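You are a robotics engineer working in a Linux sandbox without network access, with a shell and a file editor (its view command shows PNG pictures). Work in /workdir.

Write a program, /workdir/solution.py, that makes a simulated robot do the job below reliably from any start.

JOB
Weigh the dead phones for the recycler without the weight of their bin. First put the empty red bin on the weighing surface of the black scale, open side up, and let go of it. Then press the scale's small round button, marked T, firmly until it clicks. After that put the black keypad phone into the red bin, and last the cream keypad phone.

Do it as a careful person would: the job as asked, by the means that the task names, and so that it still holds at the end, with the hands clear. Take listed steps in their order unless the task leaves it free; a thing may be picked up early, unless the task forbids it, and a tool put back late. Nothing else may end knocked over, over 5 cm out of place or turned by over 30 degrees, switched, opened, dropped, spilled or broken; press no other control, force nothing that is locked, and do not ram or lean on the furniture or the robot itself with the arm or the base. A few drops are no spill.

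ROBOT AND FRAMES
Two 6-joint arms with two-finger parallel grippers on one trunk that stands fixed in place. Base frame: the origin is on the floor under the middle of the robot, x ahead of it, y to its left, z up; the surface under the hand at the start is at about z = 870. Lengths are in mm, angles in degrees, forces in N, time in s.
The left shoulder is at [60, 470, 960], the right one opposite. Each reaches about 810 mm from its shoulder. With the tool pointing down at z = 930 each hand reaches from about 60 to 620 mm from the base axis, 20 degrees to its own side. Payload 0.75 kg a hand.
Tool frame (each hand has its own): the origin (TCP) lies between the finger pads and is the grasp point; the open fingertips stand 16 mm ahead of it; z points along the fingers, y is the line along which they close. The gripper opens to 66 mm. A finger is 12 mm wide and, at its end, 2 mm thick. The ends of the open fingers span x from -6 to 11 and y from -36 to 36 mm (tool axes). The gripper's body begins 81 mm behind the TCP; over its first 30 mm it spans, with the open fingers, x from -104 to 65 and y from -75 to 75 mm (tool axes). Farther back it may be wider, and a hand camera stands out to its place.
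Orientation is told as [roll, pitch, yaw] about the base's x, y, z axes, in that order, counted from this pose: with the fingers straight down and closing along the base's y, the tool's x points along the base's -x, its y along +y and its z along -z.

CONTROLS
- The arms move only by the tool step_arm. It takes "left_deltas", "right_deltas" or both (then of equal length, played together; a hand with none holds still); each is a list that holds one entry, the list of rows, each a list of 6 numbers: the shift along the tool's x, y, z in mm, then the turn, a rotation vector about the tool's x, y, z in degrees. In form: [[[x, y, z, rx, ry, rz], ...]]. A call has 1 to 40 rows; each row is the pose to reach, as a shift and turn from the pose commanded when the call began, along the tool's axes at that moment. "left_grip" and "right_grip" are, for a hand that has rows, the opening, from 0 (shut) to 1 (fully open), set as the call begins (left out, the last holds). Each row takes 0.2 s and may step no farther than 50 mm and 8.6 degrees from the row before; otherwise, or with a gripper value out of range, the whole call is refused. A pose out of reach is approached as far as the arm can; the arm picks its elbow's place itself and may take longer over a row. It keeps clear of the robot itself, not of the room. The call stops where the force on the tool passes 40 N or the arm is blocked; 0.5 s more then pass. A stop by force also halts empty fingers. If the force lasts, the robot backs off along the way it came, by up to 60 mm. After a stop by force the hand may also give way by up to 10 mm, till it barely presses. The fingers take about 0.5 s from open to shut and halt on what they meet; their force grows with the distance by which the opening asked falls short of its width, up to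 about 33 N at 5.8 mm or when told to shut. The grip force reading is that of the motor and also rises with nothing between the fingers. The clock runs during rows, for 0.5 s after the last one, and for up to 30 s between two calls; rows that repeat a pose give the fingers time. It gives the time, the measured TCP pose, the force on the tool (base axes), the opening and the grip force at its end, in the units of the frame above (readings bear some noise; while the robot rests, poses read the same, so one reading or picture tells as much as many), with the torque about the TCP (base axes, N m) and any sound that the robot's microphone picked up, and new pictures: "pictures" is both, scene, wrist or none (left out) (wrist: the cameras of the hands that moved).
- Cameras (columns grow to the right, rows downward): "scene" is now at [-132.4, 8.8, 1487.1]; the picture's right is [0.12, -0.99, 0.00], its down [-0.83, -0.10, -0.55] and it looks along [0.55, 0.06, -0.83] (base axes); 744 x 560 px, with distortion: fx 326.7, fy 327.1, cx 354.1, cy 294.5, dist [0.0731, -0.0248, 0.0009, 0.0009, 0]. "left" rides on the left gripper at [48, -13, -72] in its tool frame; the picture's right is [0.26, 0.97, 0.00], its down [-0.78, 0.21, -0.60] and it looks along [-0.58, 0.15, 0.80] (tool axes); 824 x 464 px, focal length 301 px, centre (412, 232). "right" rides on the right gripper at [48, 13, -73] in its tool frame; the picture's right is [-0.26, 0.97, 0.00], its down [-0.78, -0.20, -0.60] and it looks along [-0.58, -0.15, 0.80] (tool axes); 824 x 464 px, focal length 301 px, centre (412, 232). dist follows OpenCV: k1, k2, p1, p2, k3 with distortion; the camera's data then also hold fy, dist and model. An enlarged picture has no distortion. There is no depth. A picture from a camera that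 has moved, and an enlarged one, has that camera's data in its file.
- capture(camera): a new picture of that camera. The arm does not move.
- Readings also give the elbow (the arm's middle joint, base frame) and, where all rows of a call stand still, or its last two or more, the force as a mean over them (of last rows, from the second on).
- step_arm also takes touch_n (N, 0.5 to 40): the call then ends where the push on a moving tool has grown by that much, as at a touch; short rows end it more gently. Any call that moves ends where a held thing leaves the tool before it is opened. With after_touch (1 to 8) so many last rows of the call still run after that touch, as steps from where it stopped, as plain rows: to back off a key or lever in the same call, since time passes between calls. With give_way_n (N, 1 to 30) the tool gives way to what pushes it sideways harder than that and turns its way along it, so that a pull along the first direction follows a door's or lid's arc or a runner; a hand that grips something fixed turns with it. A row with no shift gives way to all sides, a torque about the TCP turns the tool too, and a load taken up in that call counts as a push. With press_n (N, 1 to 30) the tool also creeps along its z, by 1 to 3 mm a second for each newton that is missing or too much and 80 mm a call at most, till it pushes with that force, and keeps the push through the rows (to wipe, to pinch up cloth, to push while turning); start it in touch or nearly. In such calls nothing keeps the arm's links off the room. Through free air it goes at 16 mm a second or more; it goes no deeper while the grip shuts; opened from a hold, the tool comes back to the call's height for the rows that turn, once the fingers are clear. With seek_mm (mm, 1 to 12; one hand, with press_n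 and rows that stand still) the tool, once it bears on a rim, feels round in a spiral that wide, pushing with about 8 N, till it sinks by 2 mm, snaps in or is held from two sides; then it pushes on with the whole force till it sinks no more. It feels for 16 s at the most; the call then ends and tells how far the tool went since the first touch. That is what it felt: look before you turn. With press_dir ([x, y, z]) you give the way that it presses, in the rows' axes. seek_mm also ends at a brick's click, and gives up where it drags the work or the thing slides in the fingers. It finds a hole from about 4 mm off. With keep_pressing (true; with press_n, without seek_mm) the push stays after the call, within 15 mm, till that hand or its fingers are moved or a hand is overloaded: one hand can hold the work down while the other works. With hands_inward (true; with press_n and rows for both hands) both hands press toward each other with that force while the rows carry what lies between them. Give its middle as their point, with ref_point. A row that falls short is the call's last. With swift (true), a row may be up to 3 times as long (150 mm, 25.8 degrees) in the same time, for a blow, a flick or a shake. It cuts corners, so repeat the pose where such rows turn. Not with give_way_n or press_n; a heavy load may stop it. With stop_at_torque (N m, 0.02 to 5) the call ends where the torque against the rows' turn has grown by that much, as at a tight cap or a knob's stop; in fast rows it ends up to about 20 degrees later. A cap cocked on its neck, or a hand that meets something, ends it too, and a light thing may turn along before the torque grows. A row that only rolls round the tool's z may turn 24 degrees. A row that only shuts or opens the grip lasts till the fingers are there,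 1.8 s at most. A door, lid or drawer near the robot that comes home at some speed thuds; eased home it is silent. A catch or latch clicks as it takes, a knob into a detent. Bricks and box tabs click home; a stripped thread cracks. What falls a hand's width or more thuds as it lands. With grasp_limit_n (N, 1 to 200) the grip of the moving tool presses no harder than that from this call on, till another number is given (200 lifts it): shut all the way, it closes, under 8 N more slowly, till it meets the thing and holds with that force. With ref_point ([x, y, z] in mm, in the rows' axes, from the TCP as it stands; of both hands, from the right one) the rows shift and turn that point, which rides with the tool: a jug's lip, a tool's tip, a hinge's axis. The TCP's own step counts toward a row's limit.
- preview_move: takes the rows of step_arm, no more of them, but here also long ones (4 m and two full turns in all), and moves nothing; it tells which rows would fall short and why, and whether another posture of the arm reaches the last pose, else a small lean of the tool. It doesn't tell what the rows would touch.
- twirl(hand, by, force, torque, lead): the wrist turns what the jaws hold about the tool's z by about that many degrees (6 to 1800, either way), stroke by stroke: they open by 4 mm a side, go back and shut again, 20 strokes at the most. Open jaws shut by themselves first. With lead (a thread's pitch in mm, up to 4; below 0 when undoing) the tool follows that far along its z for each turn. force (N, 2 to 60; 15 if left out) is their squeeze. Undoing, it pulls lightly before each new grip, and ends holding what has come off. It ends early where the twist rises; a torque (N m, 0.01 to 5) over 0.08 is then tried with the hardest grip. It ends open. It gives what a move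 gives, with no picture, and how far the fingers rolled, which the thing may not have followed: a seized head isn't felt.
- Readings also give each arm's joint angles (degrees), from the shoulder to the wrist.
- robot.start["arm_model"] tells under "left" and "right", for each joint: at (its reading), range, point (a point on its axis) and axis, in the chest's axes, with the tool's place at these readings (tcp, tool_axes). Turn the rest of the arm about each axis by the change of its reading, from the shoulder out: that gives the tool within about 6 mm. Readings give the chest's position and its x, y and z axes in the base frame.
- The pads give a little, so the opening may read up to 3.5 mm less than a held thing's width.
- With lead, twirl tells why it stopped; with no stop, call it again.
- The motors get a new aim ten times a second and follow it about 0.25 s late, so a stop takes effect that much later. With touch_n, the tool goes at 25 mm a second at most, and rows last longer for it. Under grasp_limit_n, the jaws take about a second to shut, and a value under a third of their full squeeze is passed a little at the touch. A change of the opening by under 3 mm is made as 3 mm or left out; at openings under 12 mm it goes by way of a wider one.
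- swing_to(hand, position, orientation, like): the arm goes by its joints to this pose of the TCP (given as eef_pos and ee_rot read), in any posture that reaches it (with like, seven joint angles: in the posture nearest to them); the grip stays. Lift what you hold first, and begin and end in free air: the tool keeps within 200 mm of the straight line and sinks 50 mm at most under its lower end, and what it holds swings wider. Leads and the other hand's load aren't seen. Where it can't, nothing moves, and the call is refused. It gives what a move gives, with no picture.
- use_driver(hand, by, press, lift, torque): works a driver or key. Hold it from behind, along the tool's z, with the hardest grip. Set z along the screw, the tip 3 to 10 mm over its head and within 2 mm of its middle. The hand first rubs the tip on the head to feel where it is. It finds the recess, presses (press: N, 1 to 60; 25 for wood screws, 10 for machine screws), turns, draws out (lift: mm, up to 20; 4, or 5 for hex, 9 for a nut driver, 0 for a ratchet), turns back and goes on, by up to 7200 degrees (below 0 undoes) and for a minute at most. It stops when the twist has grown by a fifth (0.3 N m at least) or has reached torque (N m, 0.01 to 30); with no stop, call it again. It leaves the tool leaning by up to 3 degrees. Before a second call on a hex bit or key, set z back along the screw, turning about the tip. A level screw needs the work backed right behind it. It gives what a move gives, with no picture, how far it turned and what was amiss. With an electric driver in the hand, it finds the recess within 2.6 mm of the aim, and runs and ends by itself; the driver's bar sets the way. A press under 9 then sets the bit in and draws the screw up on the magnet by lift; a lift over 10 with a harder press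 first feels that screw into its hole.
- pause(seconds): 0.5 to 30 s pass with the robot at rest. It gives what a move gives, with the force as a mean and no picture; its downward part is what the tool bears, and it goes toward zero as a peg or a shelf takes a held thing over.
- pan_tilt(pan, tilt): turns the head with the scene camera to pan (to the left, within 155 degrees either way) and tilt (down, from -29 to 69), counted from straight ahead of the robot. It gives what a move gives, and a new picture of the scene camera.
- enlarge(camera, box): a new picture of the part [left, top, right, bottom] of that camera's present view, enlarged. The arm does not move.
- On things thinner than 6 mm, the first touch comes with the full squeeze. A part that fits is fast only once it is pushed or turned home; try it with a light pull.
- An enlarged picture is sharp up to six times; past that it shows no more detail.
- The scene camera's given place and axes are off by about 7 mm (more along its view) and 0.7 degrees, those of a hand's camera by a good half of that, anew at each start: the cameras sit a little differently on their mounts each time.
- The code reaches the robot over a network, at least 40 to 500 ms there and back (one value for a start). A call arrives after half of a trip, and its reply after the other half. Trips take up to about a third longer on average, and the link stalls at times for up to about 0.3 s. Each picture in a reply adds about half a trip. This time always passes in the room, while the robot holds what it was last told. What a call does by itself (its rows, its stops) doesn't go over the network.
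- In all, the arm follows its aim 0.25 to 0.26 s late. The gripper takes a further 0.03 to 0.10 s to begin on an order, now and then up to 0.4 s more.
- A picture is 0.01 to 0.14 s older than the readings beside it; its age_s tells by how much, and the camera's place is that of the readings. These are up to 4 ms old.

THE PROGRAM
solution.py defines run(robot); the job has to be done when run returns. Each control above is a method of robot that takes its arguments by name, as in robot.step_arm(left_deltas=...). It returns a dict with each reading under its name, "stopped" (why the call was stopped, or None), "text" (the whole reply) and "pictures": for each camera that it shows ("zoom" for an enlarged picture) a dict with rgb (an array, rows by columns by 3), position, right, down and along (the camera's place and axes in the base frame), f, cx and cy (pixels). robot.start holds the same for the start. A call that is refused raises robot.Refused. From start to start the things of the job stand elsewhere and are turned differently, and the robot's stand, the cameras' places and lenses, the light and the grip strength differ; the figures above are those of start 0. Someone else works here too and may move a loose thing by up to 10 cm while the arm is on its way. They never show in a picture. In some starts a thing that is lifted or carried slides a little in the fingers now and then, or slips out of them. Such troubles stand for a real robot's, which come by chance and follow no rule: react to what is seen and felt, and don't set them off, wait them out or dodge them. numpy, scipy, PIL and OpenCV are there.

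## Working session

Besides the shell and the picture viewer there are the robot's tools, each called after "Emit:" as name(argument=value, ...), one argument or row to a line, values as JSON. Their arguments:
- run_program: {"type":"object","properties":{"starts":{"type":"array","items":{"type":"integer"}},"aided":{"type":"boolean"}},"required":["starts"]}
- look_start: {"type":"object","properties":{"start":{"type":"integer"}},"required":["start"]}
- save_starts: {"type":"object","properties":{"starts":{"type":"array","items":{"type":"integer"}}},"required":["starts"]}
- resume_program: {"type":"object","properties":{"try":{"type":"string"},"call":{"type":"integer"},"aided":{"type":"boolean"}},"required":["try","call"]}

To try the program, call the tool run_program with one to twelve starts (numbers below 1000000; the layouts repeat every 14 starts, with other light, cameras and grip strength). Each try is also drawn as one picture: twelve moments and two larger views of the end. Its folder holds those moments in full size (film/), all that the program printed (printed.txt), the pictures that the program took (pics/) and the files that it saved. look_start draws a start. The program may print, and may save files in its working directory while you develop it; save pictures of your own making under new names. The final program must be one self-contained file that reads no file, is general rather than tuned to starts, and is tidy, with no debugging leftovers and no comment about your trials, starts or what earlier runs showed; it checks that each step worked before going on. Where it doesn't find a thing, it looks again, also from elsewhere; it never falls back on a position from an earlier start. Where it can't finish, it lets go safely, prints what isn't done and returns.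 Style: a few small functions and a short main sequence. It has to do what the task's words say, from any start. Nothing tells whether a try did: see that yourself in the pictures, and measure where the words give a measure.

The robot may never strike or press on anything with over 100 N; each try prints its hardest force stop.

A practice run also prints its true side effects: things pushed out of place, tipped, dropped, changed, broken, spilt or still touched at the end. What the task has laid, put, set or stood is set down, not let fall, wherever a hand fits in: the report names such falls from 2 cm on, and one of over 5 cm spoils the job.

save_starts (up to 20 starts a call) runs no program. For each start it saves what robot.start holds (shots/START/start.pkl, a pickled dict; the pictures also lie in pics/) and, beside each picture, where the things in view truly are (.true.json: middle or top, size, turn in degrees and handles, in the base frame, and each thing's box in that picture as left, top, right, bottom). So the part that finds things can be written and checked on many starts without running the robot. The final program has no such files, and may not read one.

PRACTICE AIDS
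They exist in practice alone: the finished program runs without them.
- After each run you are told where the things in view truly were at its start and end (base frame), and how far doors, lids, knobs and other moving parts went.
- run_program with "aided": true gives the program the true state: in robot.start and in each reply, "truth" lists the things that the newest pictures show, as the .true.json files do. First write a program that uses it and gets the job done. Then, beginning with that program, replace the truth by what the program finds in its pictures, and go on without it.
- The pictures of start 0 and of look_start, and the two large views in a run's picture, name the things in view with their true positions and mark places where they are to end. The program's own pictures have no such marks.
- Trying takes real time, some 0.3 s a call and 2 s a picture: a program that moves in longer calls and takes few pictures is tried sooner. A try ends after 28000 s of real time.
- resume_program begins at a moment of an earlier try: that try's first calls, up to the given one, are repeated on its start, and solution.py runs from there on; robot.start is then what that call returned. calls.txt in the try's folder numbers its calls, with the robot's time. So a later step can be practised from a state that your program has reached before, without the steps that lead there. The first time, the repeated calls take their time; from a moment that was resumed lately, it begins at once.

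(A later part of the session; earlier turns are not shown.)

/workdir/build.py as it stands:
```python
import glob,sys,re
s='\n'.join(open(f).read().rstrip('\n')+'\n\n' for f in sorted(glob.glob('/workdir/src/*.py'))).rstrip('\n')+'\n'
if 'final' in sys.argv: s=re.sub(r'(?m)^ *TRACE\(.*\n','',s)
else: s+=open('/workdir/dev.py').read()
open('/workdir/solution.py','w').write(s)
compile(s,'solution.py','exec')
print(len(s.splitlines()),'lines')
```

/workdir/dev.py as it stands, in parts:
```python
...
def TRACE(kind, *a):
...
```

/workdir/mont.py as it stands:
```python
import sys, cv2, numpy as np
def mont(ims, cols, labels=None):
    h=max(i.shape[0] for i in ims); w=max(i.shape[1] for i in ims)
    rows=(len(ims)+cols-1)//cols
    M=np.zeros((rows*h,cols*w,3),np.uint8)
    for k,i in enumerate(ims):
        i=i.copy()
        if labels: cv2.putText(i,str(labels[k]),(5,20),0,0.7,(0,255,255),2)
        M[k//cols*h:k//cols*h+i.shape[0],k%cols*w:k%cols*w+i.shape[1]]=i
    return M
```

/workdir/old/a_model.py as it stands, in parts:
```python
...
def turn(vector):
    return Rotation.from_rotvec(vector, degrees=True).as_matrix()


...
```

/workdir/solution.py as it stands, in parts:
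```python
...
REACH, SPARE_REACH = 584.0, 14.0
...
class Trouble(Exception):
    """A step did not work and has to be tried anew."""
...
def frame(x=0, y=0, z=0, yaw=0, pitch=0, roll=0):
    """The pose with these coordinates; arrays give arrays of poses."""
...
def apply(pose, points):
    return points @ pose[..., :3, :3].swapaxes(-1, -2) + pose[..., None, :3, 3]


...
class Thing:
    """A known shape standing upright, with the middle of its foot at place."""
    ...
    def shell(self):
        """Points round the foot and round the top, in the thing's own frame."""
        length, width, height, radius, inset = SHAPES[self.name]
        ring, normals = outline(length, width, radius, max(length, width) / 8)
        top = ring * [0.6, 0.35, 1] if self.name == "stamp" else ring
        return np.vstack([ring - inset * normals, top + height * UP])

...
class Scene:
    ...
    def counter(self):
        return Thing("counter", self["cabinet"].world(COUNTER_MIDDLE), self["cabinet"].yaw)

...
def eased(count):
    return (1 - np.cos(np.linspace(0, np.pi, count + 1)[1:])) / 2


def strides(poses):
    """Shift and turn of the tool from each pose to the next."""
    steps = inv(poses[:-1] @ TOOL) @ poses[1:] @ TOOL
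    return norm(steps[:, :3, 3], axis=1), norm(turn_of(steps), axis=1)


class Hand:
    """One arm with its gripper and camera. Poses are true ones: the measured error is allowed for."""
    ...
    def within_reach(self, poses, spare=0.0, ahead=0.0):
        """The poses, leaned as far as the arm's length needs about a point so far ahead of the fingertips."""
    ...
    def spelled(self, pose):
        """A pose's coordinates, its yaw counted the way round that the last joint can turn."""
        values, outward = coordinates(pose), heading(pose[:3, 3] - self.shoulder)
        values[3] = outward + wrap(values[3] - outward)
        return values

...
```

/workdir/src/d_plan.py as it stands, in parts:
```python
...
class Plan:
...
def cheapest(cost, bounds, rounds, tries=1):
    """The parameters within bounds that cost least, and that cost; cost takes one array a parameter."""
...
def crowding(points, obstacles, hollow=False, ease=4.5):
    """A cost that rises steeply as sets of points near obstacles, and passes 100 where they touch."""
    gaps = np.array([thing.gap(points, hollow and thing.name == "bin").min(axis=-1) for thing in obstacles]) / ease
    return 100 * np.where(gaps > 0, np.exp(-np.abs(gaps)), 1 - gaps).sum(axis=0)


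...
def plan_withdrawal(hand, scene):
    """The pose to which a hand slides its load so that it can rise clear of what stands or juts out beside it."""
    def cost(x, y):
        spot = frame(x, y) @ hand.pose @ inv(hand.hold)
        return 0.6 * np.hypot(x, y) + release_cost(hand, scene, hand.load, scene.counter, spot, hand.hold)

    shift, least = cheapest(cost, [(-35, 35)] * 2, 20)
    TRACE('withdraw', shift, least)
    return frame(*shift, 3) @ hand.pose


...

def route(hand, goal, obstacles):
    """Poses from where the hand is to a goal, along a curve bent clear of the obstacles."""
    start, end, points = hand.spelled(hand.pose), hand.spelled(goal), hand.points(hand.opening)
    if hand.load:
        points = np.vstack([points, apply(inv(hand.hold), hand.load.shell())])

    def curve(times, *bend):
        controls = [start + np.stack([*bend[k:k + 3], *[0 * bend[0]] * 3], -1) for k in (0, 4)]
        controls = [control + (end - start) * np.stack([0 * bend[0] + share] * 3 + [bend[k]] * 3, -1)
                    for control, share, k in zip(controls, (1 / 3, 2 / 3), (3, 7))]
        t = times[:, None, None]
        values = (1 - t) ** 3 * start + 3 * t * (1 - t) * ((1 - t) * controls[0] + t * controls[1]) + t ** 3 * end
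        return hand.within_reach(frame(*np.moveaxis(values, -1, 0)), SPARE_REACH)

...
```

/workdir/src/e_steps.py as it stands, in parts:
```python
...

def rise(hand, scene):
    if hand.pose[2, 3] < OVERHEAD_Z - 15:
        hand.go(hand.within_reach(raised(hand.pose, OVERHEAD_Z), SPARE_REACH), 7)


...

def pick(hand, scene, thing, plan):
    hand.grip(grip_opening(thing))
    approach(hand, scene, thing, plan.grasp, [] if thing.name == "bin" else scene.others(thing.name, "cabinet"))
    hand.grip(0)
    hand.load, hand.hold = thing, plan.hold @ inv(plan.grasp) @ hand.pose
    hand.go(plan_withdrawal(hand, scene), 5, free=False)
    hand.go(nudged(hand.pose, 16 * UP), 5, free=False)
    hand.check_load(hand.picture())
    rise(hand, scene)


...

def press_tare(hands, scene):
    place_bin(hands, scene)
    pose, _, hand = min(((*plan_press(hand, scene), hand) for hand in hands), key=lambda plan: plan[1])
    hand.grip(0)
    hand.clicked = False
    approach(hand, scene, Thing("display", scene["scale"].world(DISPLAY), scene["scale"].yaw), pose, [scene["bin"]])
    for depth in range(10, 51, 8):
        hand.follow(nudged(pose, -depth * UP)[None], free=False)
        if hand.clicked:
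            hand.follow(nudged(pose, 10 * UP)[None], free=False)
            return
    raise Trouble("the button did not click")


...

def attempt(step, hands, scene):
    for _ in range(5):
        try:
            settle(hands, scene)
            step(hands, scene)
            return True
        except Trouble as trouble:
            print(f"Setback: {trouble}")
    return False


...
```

```bash
cd /workdir && python - <<'E'
import re
def sub(p,a,b):
    s=open(p).read(); assert s.count(a)==1,(p,a); open(p,'w').write(s.replace(a,b))
sub('src/d_plan.py','''    shift, least = cheapest(cost, [(-35, 35)] * 2, 20)
    TRACE('withdraw', shift, least)''','''    shift, _ = cheapest(cost, [(-35, 35)] * 2, 20)
    TRACE('withdraw', shift, _)''')
s=open('src/e_steps.py').read().replace('rise(hand, scene)','rise(hand)'); open('src/e_steps.py','w').write(s)
s=open('src/d_plan.py').read(); i=s.index('def route(')
s=s[:i]+'''def curve(hand, goal, times, bend):
    """Poses along Bezier curves to a goal; bend holds each inner control point's shift and share of the turn."""
    start, end = hand.spelled(hand.pose), hand.spelled(goal)
    first, second = (start + np.c_[share * (end - start)[:3] + part[:3].T, np.outer(part[3], (end - start)[3:])]
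                     for share, part in zip((1 / 3, 2 / 3), np.reshape(bend, (2, 4, -1))))
    t = times[:, None, None]
    values = (1 - t) ** 3 * start + 3 * t * (1 - t) * ((1 - t) * first + t * second) + t ** 3 * end
    return hand.within_reach(frame(*np.moveaxis(values, -1, 0)), SPARE_REACH)


def route(hand, goal, obstacles):
    """Poses from where the hand is to a goal, along a curve bent clear of the obstacles."""
    points = hand.points(hand.opening)
    if hand.load:
        points = np.vstack([points, apply(inv(hand.hold), hand.load.shell())])

    def cost(*bend):
        poses = curve(hand, goal, np.linspace(0, 1, 14), bend)
        length = norm(np.diff(poses[..., :3, 3], axis=0), axis=-1).sum(axis=0)
        inward = np.maximum(230 - poses[..., 0, 3], 0).max(axis=0)
        return 0.03 * length + inward + crowding(apply(poses, points), obstacles, ease=10.0).mean(axis=0)

    bend = [0, 0, 0, 1 / 3, 0, 0, 0, 2 / 3]
    if crowding(apply(curve(hand, goal, np.linspace(0, 1, 20), bend), points), obstacles, ease=10.0).max() > 8:
        bend, _ = cheapest(cost, [(-250, 60), (-120, 120), (-40, 200), (0, 1)] * 2, 16)
    poses = curve(hand, goal, np.linspace(0, 1, 40), bend)[:, 0]
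    crowded = crowding(apply(poses, points), obstacles)
    TRACE('route', np.array([bend]), crowded.max(), crowded[[0, -1]])
    if crowded.max() > max(70, 1.1 * crowded[0], 1.1 * crowded[-1]):
        raise Trouble(f"the {hand.name} hand has no clear way")
    shifts, turns = strides(poses)
    return curve(hand, goal, eased(3 + int(max(shifts.sum() / 20, turns.sum() / 4))), bend)[:, 0]
'''
open('src/d_plan.py','w').write(s)
sub('src/e_steps.py','''def pick(hand, scene, thing, plan):
''','''def pick(hand, scene, thing, plan):
    """Grip a thing, slide it clear of its neighbours, make sure that it is held and lift it."""
''')
sub('src/e_steps.py','''def press_tare(hands, scene):
''','''def press_tare(hands, scene):
    """Push the button down with shut fingers, harder each time, until it is heard to click."""
''')
sub('src/e_steps.py','''def attempt(step, hands, scene):
''','''def attempt(step, hands, scene):
    """Whether a step works within a few goes, each begun with a fresh look at the counter."""
''')
E
cp solution.py old/prev_final.py; python build.py final && awk 'length>120{print FILENAME": "FNR": "length}' solution.py; export OMP_NUM_THREADS=1 OPENBLAS_NUM_THREADS=1; python - <<'E'
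import sys,pickle,types,numpy as np
sys.path.insert(0,'old')
import solution as A, prev_final as B
st=pickle.load(open('shots/0/start.pkl','rb')); rb=types.SimpleNamespace(start=st)
for goal in [(500,-60,960,20,10),(300,400,1050,0,0)]:
    out=[]
    for M in (A,B):
        h=M.Hand(rb,'left'); h.reading=dict(st,left_eef_pos=[480,260,960])
        out.append(M.route(h,M.frame(*goal),[M.Thing('bin',np.array([480,100,888.]),0)]))
    print(out[0].shape,out[1].shape,np.abs(out[0]-out[1]).max())
E
sed -n '/^# -* the steps/,$p' solution.py | head -75; grep -n -B3 -A1 '^# ---' solution.py | head -40
```

```text
1172 lines
(24, 4, 4) (24, 4, 4) 4.547473508864641e-13
(15, 4, 4) (15, 4, 4) 0.0
# ---------------------------------------------------------------- the steps

def raised(pose, height):
    return nudged(pose, (height - pose[2, 3]) * UP)


def overhead(hand, scene, pose):
    """The pose lifted above what stands on the counter, and drawn back from the cabinet."""
    pose = raised(pose, max(OVERHEAD_Z, pose[2, 3]))
    gap = scene["cabinet"].gap(apply(hand.within_reach(pose, SPARE_REACH), hand.points(FULL_OPENING))).min()
    return hand.within_reach(nudged(pose, min(gap - 25, 0) * scene["cabinet"].pose[:3, 0]), SPARE_REACH)


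def travel(hand, scene, goal):
    hand.follow(route(hand, goal, scene.others(hand.load and hand.load.name) + [scene.counter]))


def rise(hand):
    if hand.pose[2, 3] < OVERHEAD_Z - 15:
        hand.go(hand.within_reach(raised(hand.pose, OVERHEAD_Z), SPARE_REACH), 7)


def park(hand, scene):
    rise(hand)
    travel(hand, scene, hand.home)


def look_at(hand, scene, thing, pose):
    """A picture of a thing from some way back along the fingers, with the hand turned as in pose."""
    ahead, back = min(thing.size[0] / 3, 33), 85 if hand.load else 135
    lookout = nudged(pose, thing.place + thing.size[2] * UP - pose[:3, 3]) @ frame(-ahead, 0, back)
    travel(hand, scene, overhead(hand, scene, hand.within_reach(lookout, SPARE_REACH, back)))
    return hand.picture()


def approach(hand, scene, thing, pose, hiding):
    """Bring the fingertips to a pose at a thing, looking at it from afar and twice more on the way down."""
    top = thing.place[2] + thing.size[2]
    picture = look_at(hand, scene, thing, pose)
    scene.confirm(scene.things.get(thing.name, scene["bin"]))
    hand.sight(picture, thing, hiding, 45)
    hand.go(hand.within_reach(raised(pose, max(OVERHEAD_Z, top + 80)), SPARE_REACH))
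    for height in (60, 22):
        hand.go(raised(pose, top + height))
        hand.sight(hand.picture(), thing, hiding, 20)
    hand.go(raised(pose, top + 12))
    hand.go(pose, 6, free=False)


def pick(hand, scene, thing, plan):
    """Grip a thing, slide it clear of its neighbours, make sure that it is held and lift it."""
    hand.grip(grip_opening(thing))
    approach(hand, scene, thing, plan.grasp, [] if thing.name == "bin" else scene.others(thing.name, "cabinet"))
    hand.grip(0)
    hand.load, hand.hold = thing, plan.hold @ inv(plan.grasp) @ hand.pose
    hand.go(plan_withdrawal(hand, scene), 5, free=False)
    hand.go(nudged(hand.pose, 16 * UP), 5, free=False)
    hand.check_load(hand.picture())
    rise(hand)


def let_go(hand, scene, place, yaw):
    hand.grip(release_opening(hand.load))
    scene.note(replace(hand.load, place=place, yaw=yaw))
    hand.load = None
    rise(hand)


def set_down(hand, scene, site, planned):
    """Carry the load to a site, lower it near the planned spot and let go."""
    if site.name == "scale":
        scene.confirm(site)
    elif site.name == "bin":
        picture = look_at(hand, scene, site, planned @ hand.hold)
        hand.check_load(picture)
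56-    """A step did not work and has to be tried anew."""
57-
58-
59:# ---------------------------------------------------------------- geometry
60-
--
204-    return edge_points(finger_blocks(opening))
205-
206-
207:# ---------------------------------------------------------------- vision
208-
--
557-            raise Trouble(f"the {name} is not to be seen")
558-
559-
560:# ---------------------------------------------------------------- the arms
561-
--
738-                self.hold = inv(motion @ self.load.pose) @ pose
739-
740-
741:# ---------------------------------------------------------------- planning
742-
--
932-    return curve(hand, goal, eased(3 + int(max(shifts.sum() / 20, turns.sum() / 4))), bend)[:, 0]
933-
934-
935:# ---------------------------------------------------------------- the steps
936-
```

Emit:
run_program(
  starts=[2002,2003,2004,2005,2006,2007,2008],
)

```text
start 2002: the program ran to its end; ended at 361 s after 155 calls; force stops 0; side effects: none; picture: runs/022_start2002/film.png
truly, at the start (base frame, mm): scrap bin middle [340.0, 244.0, 915.0], turned -154.0 degrees; parts scale pan top [473.0, 34.0, 888.0], turned -83.0 degrees; parts scale tare button middle [376.0, -33.0, 889.0], slid to -0.0 (shut 0.0, open 2.0); black keypad phone middle [653.0, -164.0, 877.0], turned -173.0 degrees; cream keypad phone middle [446.0, -137.0, 876.0], turned 48.0 degrees; rubber stamp middle [322.0, -205.0, 909.0], turned 99.0 degrees; parts scale middle [455.0, 32.0, 879.0], turned -83.0 degrees; top left parts cabinet drawer middle [704.0, 238.0, 1104.0], slid to 0.0 (shut 0.0, open 125.0); top second parts cabinet drawer middle [716.0, 142.0, 1104.0], slid to 0.0 (shut 0.0, open 125.0); middle left parts cabinet drawer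 middle [704.0, 238.0, 1007.0], slid to 0.0 (shut 0.0, open 125.0); middle second parts cabinet drawer middle [716.0, 142.0, 1007.0], slid to 0.0 (shut 0.0, open 125.0); top third parts cabinet drawer middle [727.0, 46.0, 1104.0], slid to 0.0 (shut 0.0, open 125.0)
truly, at the end (base frame, mm): scrap bin middle [484.0, 39.0, 933.0], turned -84.0 degrees; parts scale pan top [473.0, 34.0, 888.0], turned -83.0 degrees; parts scale tare button middle [376.0, -33.0, 889.0], slid to -0.0 (shut 0.0, open 2.0); black keypad phone middle [488.0, 57.0, 899.0], turned -159.0 degrees; cream keypad phone middle [498.0, 42.0, 912.0], turned -26.0 degrees; rubber stamp middle [322.0, -205.0, 909.0], turned 99.0 degrees
truly, parts that move: parts scale tare button slides from 0 (shut) to 2 (open) mm: -0 at the start, -0 to 2 on the way, -0 at the end; top left parts cabinet drawer slides from 0 (shut) to 125 (open) mm: 0 at the start, 0 to 0 on the way, 0 at the end; top second parts cabinet drawer slides from 0 (shut) to 125 (open) mm: 0 at the start, 0 to 0 on the way, 0 at the end; middle left parts cabinet drawer slides from 0 (shut) to 125 (open) mm: 0 at the start, 0 to 0 on the way, 0 at the end; middle second parts cabinet drawer slides from 0 (shut) to 125 (open) mm: 0 at the start, 0 to 0 on the way, 0 at the end; top third parts cabinet drawer slides from 0 (shut) to 125 (open) mm: 0 at the start, 0 to 0 on the way, 0 at the end; bottom left parts cabinet drawer slides from 0 (shut) to 125 (open) mm: 0 at the start, 0 to 0 on the way, 0 at the end; top stock chest drawer slides from 0 (shut) to 445 (open) mm: 0 at the start, 0 to 0 on the way, 0 at the end
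Setback: the bin is not where it was expected

start 2003: the program ran to its end; ended at 304 s after 148 calls; force stops 0; side effects: none; picture: runs/022_start2003/film.png
truly, at the start (base frame, mm): scrap bin middle [509.0, 242.0, 915.0], turned 177.0 degrees; parts scale pan top [482.0, 49.0, 888.0], turned -87.0 degrees; parts scale tare button middle [381.0, -10.0, 889.0], slid to -0.0 (shut 0.0, open 2.0); black keypad phone middle [617.0, -202.0, 877.0], turned 114.0 degrees; cream keypad phone middle [493.0, -150.0, 876.0], turned -54.0 degrees; rubber stamp middle [314.0, -179.0, 909.0], turned 95.0 degrees; parts scale middle [464.0, 48.0, 879.0], turned -87.0 degrees
truly, at the end (base frame, mm): scrap bin middle [488.0, 49.0, 933.0], turned 92.0 degrees; parts scale tare button middle [381.0, -10.0, 889.0], slid to -0.0 (shut 0.0, open 2.0); black keypad phone middle [503.0, 56.0, 899.0], turned 151.0 degrees; cream keypad phone middle [502.0, 49.0, 912.0], turned -29.0 degrees; rubber stamp middle [314.0, -179.0, 909.0], turned 95.0 degrees
truly, parts that move: parts scale tare button slides from 0 (shut) to 2 (open) mm: -0 at the start, -0 to 2 on the way, -0 at the end; top left parts cabinet drawer slides from 0 (shut) to 125 (open) mm: 0 at the start, 0 to 0 on the way, 0 at the end; middle left parts cabinet drawer slides from 0 (shut) to 125 (open) mm: 0 at the start, 0 to 0 on the way, 0 at the end; top second parts cabinet drawer slides from 0 (shut) to 125 (open) mm: 0 at the start, 0 to 0 on the way, 0 at the end; middle second parts cabinet drawer slides from 0 (shut) to 125 (open) mm: 0 at the start, 0 to 0 on the way, 0 at the end; bottom left parts cabinet drawer slides from 0 (shut) to 125 (open) mm: 0 at the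 start, 0 to 0 on the way, 0 at the end; bottom second parts cabinet drawer slides from 0 (shut) to 125 (open) mm: 0 at the start, 0 to 0 on the way, 0 at the end; top third parts cabinet drawer slides from 0 (shut) to 125 (open) mm: 0 at the start, 0 to 0 on the way, 0 at the end
Setback: the right arm was stopped: stopped in row 19 (right hand): the held thing left the tool; the commanded pose is now the measured one
Setback: the black phone is not where it was expected

start 2004: the program ran to its end; ended at 389 s after 192 calls; force stops 0; side effects: none; picture: runs/022_start2004/film.png
truly, at the start (base frame, mm): scrap bin middle [432.0, 202.0, 915.0], turned -36.0 degrees; parts scale pan top [456.0, -31.0, 888.0], turned -88.0 degrees; parts scale tare button middle [354.0, -90.0, 889.0], slid to -0.0 (shut 0.0, open 2.0); black keypad phone middle [559.0, -184.0, 877.0], turned 34.0 degrees; cream keypad phone middle [401.0, -240.0, 876.0], turned 29.0 degrees; rubber stamp middle [287.0, -258.0, 909.0], turned 94.0 degrees; parts scale middle [438.0, -31.0, 879.0], turned -88.0 degrees
truly, at the end (base frame, mm): scrap bin middle [461.0, -32.0, 933.0], turned -86.0 degrees; parts scale tare button middle [354.0, -90.0, 889.0], slid to -0.0 (shut 0.0, open 2.0); black keypad phone middle [455.0, -60.0, 899.0], turned -45.0 degrees; cream keypad phone middle [462.0, -61.0, 912.0], turned 4.0 degrees; rubber stamp middle [287.0, -258.0, 909.0], turned 94.0 degrees
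truly, parts that move: parts scale tare button slides from 0 (shut) to 2 (open) mm: -0 at the start, -0 to 2 on the way, -0 at the end; top left parts cabinet drawer slides from 0 (shut) to 125 (open) mm: 0 at the start, 0 to 0 on the way, 0 at the end; middle left parts cabinet drawer slides from 0 (shut) to 125 (open) mm: 0 at the start, 0 to 0 on the way, 0 at the end; top second parts cabinet drawer slides from 0 (shut) to 125 (open) mm: 0 at the start, 0 to 0 on the way, 0 at the end; bottom left parts cabinet drawer slides from 0 (shut) to 125 (open) mm: 0 at the start, 0 to 0 on the way, 0 at the end; middle second parts cabinet drawer slides from 0 (shut) to 125 (open) mm: 0 at the start, 0 to 0 on the way, 0 at the end; top stock chest drawer slides from 0 (shut) to 445 (open) mm: 0 at the start, 0 to 0 on the way, 0 at the end; bottom second parts cabinet drawer slides from 0 (shut) to 125 (open) mm: 0 at the start, 0 to 0 on the way, 0 at the end
Setback: the left arm was stopped: stopped in row 9 (left hand): the held thing left the tool; the commanded pose is now the measured one
Setback: the left arm was stopped: stopped in row 8 (left hand): the held thing left the tool; the commanded pose is now the measured one
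Setback: the bin is not where it was expected
Setback: the right arm was stopped: stopped in row 13 (right hand): the held thing left the tool; the commanded pose is now the measured one

start 2005: the program ran to its end; ended at 301 s after 131 calls; force stops 0; side effects: none; picture: runs/022_start2005/film.png
truly, at the start (base frame, mm): scrap bin middle [365.0, 271.0, 915.0], turned -6.0 degrees; parts scale pan top [475.0, 71.0, 888.0], turned -90.0 degrees; parts scale tare button middle [371.0, 17.0, 889.0], slid to -0.0 (shut 0.0, open 2.0); black keypad phone middle [494.0, -125.0, 877.0], turned 21.0 degrees; cream keypad phone middle [267.0, -34.0, 876.0], turned 10.0 degrees; rubber stamp middle [296.0, -148.0, 909.0], turned 92.0 degrees; parts scale middle [457.0, 71.0, 879.0], turned -90.0 degrees; top left parts cabinet drawer middle [713.0, 203.0, 1104.0], slid to 0.0 (shut 0.0, open 125.0); top second parts cabinet drawer middle [712.0, 106.0, 1104.0], slid to 0.0 (shut 0.0, open 125.0); middle left parts cabinet drawer middle [713.0, 203.0, 1007.0], slid to 0.0 (shut 0.0, open 125.0); top right parts cabinet drawer middle [712.0, -88.0, 1104.0], slid to 0.0 (shut 0.0, open 125.0); middle second parts cabinet drawer middle [712.0, 106.0, 1007.0], slid to 0.0 (shut 0.0, open 125.0); top third parts cabinet drawer middle [712.0, 9.0, 1104.0], slid to 0.0 (shut 0.0, open 125.0); top stock chest drawer middle [467.0, 58.0, 744.0], slid to 0.0 (shut 0.0, open 445.0)
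truly, at the end (base frame, mm): scrap bin middle [477.0, 65.0, 933.0], turned -90.0 degrees; parts scale pan top [475.0, 71.0, 888.0], turned -90.0 degrees; parts scale tare button middle [371.0, 17.0, 889.0], slid to -0.0 (shut 0.0, open 2.0); black keypad phone middle [479.0, 56.0, 899.0], turned -31.0 degrees; cream keypad phone middle [474.0, 66.0, 912.0], turned 0.0 degrees; rubber stamp middle [296.0, -148.0, 909.0], turned 92.0 degrees
truly, parts that move: parts scale tare button slides from 0 (shut) to 2 (open) mm: -0 at the start, -0 to 2 on the way, -0 at the end; top left parts cabinet drawer slides from 0 (shut) to 125 (open) mm: 0 at the start, 0 to 0 on the way, 0 at the end; top second parts cabinet drawer slides from 0 (shut) to 125 (open) mm: 0 at the start, 0 to 0 on the way, 0 at the end; middle left parts cabinet drawer slides from 0 (shut) to 125 (open) mm: 0 at the start, 0 to 0 on the way, 0 at the end; top right parts cabinet drawer slides from 0 (shut) to 125 (open) mm: 0 at the start, 0 to 0 on the way, 0 at the end; middle second parts cabinet drawer slides from 0 (shut) to 125 (open) mm: 0 at the start, 0 to 0 on the way, 0 at the end; top third parts cabinet drawer slides from 0 (shut) to 125 (open) mm: 0 at the start, 0 to 0 on the way, 0 at the end; top stock chest drawer slides from 0 (shut) to 445 (open) mm: 0 at the start, 0 to 0 on the way, 0 at the end
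Setback: the left arm was stopped: stopped in row 5 (left hand): the held thing left the tool; the commanded pose is now the measured one

start 2006: the program ran to its end; ended at 341 s after 138 calls; force stops 0; side effects: none; picture: runs/022_start2006/film.png
truly, at the start (base frame, mm): scrap bin middle [502.0, 250.0, 915.0], turned -153.0 degrees; parts scale pan top [479.0, 38.0, 888.0], turned -89.0 degrees; parts scale tare button middle [375.0, -18.0, 889.0], slid to -0.0 (shut 0.0, open 2.0); black keypad phone middle [554.0, -133.0, 877.0], turned -108.0 degrees; cream keypad phone middle [346.0, -90.0, 876.0], turned 91.0 degrees; rubber stamp middle [303.0, -183.0, 909.0], turned 93.0 degrees; parts scale middle [461.0, 38.0, 879.0], turned -89.0 degrees
truly, at the end (base frame, mm): scrap bin middle [481.0, 41.0, 933.0], turned -89.0 degrees; parts scale pan top [479.0, 38.0, 888.0], turned -89.0 degrees; parts scale tare button middle [375.0, -18.0, 889.0], slid to -0.0 (shut 0.0, open 2.0); black keypad phone middle [485.0, 61.0, 899.0], turned 45.0 degrees; cream keypad phone middle [496.0, 34.0, 912.0], turned 36.0 degrees; rubber stamp middle [303.0, -183.0, 909.0], turned 93.0 degrees
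truly, parts that move: parts scale tare button slides from 0 (shut) to 2 (open) mm: -0 at the start, -0 to 2 on the way, -0 at the end; top left parts cabinet drawer slides from 0 (shut) to 125 (open) mm: 0 at the start, 0 to 0 on the way, 0 at the end; middle left parts cabinet drawer slides from 0 (shut) to 125 (open) mm: 0 at the start, 0 to 0 on the way, 0 at the end; top second parts cabinet drawer slides from 0 (shut) to 125 (open) mm: 0 at the start, 0 to 0 on the way, 0 at the end; middle second parts cabinet drawer slides from 0 (shut) to 125 (open) mm: 0 at the start, 0 to 0 on the way, 0 at the end; bottom left parts cabinet drawer slides from 0 (shut) to 125 (open) mm: 0 at the start, 0 to 0 on the way, 0 at the end; bottom second parts cabinet drawer slides from 0 (shut) to 125 (open) mm: 0 at the start, 0 to 0 on the way, 0 at the end; top third parts cabinet drawer slides from 0 (shut) to 125 (open) mm: 0 at the start, 0 to 0 on the way, 0 at the end

start 2007: the program ran to its end; ended at 295 s after 140 calls; force stops 0; side effects: none; picture: runs/022_start2007/film.png
truly, at the start (base frame, mm): scrap bin middle [327.0, 296.0, 915.0], turned -82.0 degrees; parts scale pan top [463.0, 105.0, 888.0], turned -85.0 degrees; parts scale tare button middle [364.0, 41.0, 889.0], slid to -0.0 (shut 0.0, open 2.0); black keypad phone middle [532.0, -162.0, 877.0], turned -64.0 degrees; cream keypad phone middle [280.0, -24.0, 876.0], turned 33.0 degrees; parts scale middle [445.0, 104.0, 879.0], turned -85.0 degrees; top left parts cabinet drawer middle [687.0, 257.0, 1104.0], slid to 0.0 (shut 0.0, open 125.0); top second parts cabinet drawer middle [696.0, 161.0, 1104.0], slid to 0.0 (shut 0.0, open 125.0); middle left parts cabinet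 drawer middle [687.0, 257.0, 1007.0], slid to 0.0 (shut 0.0, open 125.0); rubber stamp middle [306.0, -130.0, 909.0], turned 97.0 degrees; middle second parts cabinet drawer middle [696.0, 161.0, 1007.0], slid to 0.0 (shut 0.0, open 125.0); top third parts cabinet drawer middle [705.0, 64.0, 1104.0], slid to 0.0 (shut 0.0, open 125.0)
truly, at the end (base frame, mm): scrap bin middle [470.0, 106.0, 933.0], turned -85.0 degrees; parts scale pan top [463.0, 105.0, 888.0], turned -85.0 degrees; parts scale tare button middle [364.0, 41.0, 889.0], slid to -0.0 (shut 0.0, open 2.0); black keypad phone middle [470.0, 96.0, 899.0], turned -86.0 degrees; cream keypad phone middle [467.0, 105.0, 912.0], turned 71.0 degrees; rubber stamp middle [306.0, -130.0, 909.0], turned 97.0 degrees; parts scale middle [445.0, 104.0, 879.0], turned -85.0 degrees
truly, parts that move: parts scale tare button slides from 0 (shut) to 2 (open) mm: -0 at the start, -0 to 2 on the way, -0 at the end; top left parts cabinet drawer slides from 0 (shut) to 125 (open) mm: 0 at the start, 0 to 0 on the way, 0 at the end; top second parts cabinet drawer slides from 0 (shut) to 125 (open) mm: 0 at the start, 0 to 0 on the way, 0 at the end; middle left parts cabinet drawer slides from 0 (shut) to 125 (open) mm: 0 at the start, 0 to 0 on the way, 0 at the end; middle second parts cabinet drawer slides from 0 (shut) to 125 (open) mm: 0 at the start, 0 to 0 on the way, 0 at the end; top third parts cabinet drawer slides from 0 (shut) to 125 (open) mm: 0 at the start, 0 to 0 on the way, 0 at the end; bottom left parts cabinet drawer slides from 0 (shut) to 125 (open) mm: 0 at the start, 0 to 0 on the way, 0 at the end; bottom second parts cabinet drawer slides from 0 (shut) to 125 (open) mm: 0 at the start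, 0 to 0 on the way, 0 at the end

start 2008: the program ran to its end; ended at 264 s after 126 calls; force stops 0; side effects: none; picture: runs/022_start2008/film.png
truly, at the start (base frame, mm): scrap bin middle [382.0, 206.0, 915.0], turned -32.0 degrees; parts scale pan top [439.0, -11.0, 888.0], turned -86.0 degrees; parts scale tare button middle [340.0, -73.0, 889.0], slid to -0.0 (shut 0.0, open 2.0); black keypad phone middle [576.0, -200.0, 877.0], turned -175.0 degrees; cream keypad phone middle [429.0, -200.0, 876.0], turned 108.0 degrees; rubber stamp middle [278.0, -243.0, 909.0], turned 96.0 degrees; parts scale middle [421.0, -12.0, 879.0], turned -86.0 degrees; top second parts cabinet drawer middle [712.0, 88.0, 1104.0], slid to 0.0 (shut 0.0, open 125.0); top left parts cabinet drawer middle [705.0, 184.0, 1104.0], slid to 0.0 (shut 0.0, open 125.0); top right parts cabinet drawer middle [726.0, -106.0, 1104.0], slid to 0.0 (shut 0.0, open 125.0); top third parts cabinet drawer middle [719.0, -9.0, 1104.0], slid to 0.0 (shut 0.0, open 125.0)
truly, at the end (base frame, mm): scrap bin middle [441.0, -16.0, 933.0], turned -85.0 degrees; parts scale tare button middle [340.0, -73.0, 889.0], slid to -0.0 (shut 0.0, open 2.0); black keypad phone middle [443.0, -20.0, 899.0], turned 180.0 degrees; cream keypad phone middle [444.0, -33.0, 912.0], turned 109.0 degrees; rubber stamp middle [278.0, -243.0, 909.0], turned 96.0 degrees
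truly, parts that move: parts scale tare button slides from 0 (shut) to 2 (open) mm: -0 at the start, -0 to 2 on the way, -0 at the end; top second parts cabinet drawer slides from 0 (shut) to 125 (open) mm: 0 at the start, 0 to 0 on the way, 0 at the end; top left parts cabinet drawer slides from 0 (shut) to 125 (open) mm: 0 at the start, 0 to 0 on the way, 0 at the end; top right parts cabinet drawer slides from 0 (shut) to 125 (open) mm: 0 at the start, 0 to 0 on the way, 0 at the end; top third parts cabinet drawer slides from 0 (shut) to 125 (open) mm: 0 at the start, 0 to 0 on the way, 0 at the end; middle left parts cabinet drawer slides from 0 (shut) to 125 (open) mm: 0 at the start, 0 to 0 on the way, 0 at the end; middle second parts cabinet drawer slides from 0 (shut) to 125 (open) mm: 0 at the start, 0 to 0 on the way, 0 at the end; bottom left parts cabinet drawer slides from 0 (shut) to 125 (open) mm: 0 at the start, 0 to 0 on the way, 0 at the end
Setback: the bin is not where it was expected
```

View /workdir/runs/022_start2004/film.png

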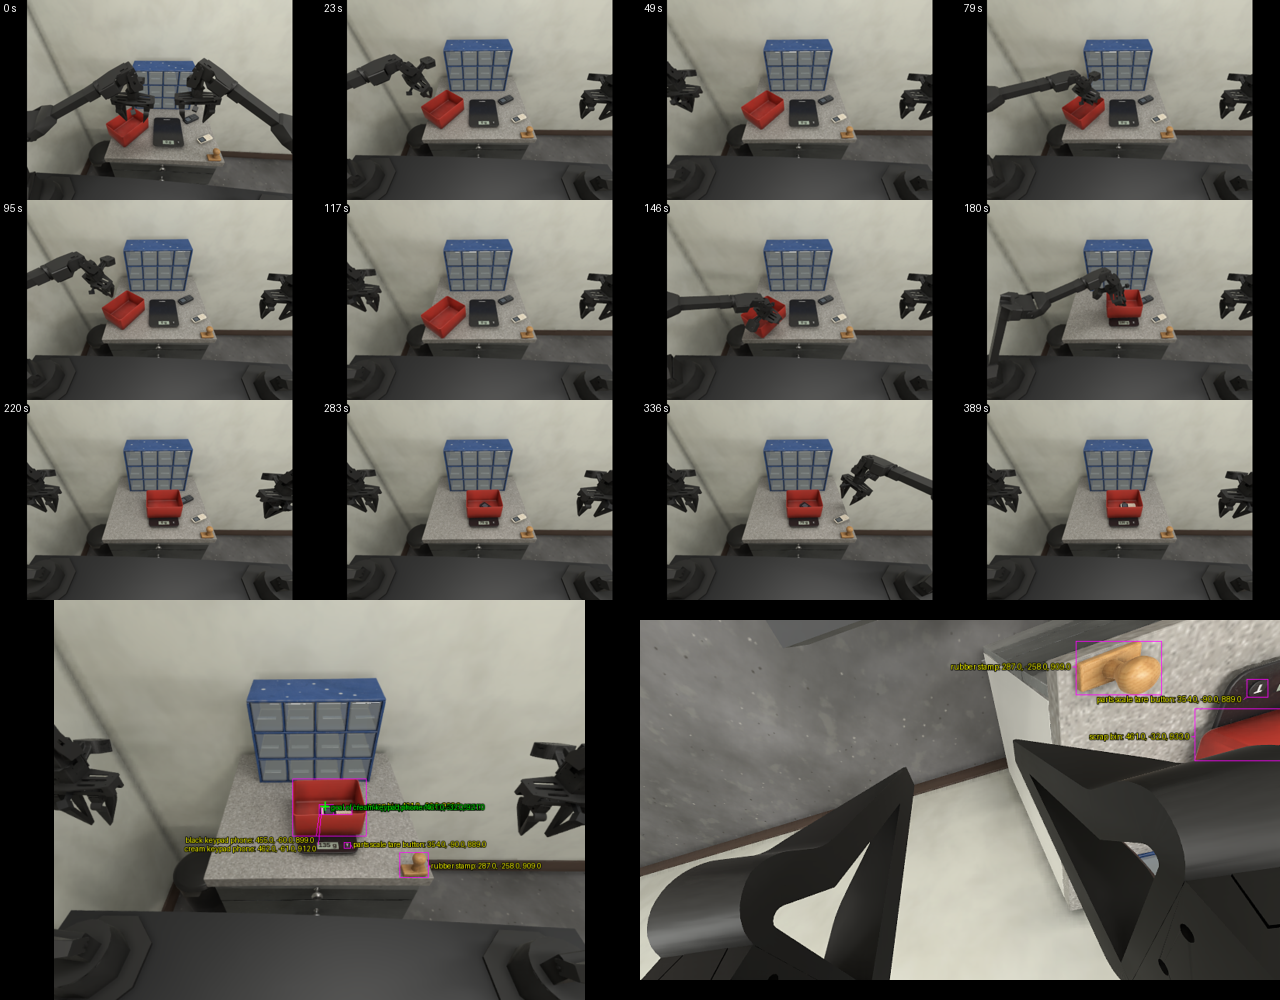

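```bash
cd /workdir && ls runs/022_start2004/pics | grep left.png | head -24 | tr '\n' ' '; sed -n 18,26p runs/022_start2004/calls.txt | cut -c1-150
```

```text
000_left.png 002_left.png 011_left.png 017_left.png 019_left.png 026_left.png 037_left.png 043_left.png 045_left.png 052_left.png 063_left.png 069_left.png 071_left.png 082_left.png 087_left.png 090_left.png 097_left.png 106_left.png 18 35.3 s step_arm
19 36.8 s step_arm
20 37.9 s step_arm
21 39.6 s step_arm
22 39.7 s capture
23 42.6 s step_arm
24 44.3 s step_arm
25 48.7 s step_arm
26 49.9 s pan_tilt
```

```bash
cd /workdir && cat > zs.py <<'E'
import sys,glob,cv2
from mont import mont
ims=[];labs=[]
for a in sys.argv[1:]:
    d,idx=a.split(':'); fs=sorted(glob.glob(f'runs/*_start{d}/pics/*_zoom.png'))
    for i in map(int,idx.split(',')):
        ims.append(cv2.resize(cv2.imread(fs[i])[110:500,110:690],None,fx=0.5,fy=0.5,interpolation=cv2.INTER_AREA)); labs.append(d+' '+fs[i][-12:-9])
cv2.imwrite('v/a.jpg',mont(ims,5,labs))
E
python zs.py 2002:0,2 2008:0,1,2 2003:3,4,5,6,7
```

```text
(no output)
```

View /workdir/v/a.jpg

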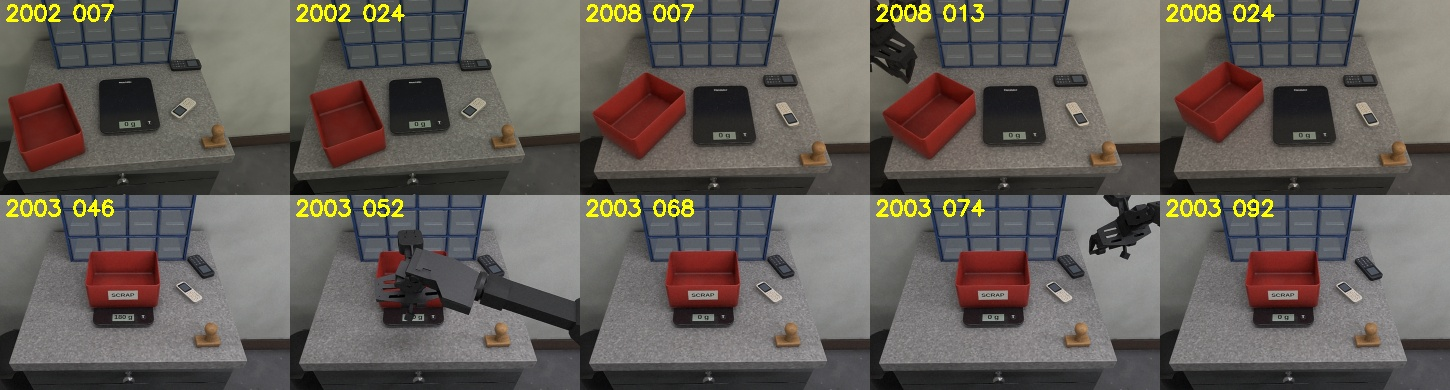

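```bash
cd /workdir && python zs.py 2003:7,8,9,10 && sed -i 's/    for _ in range(5):\n        try:/X/' src/e_steps.py && python - <<'E'
p='src/e_steps.py'; s=open(p).read(); a='''    for _ in range(5):
        try:
            settle'''; assert s.count(a)==1
open(p,'w').write(s.replace(a,a.replace('5','8')))
E
python build.py final
```

```text
1172 lines
```

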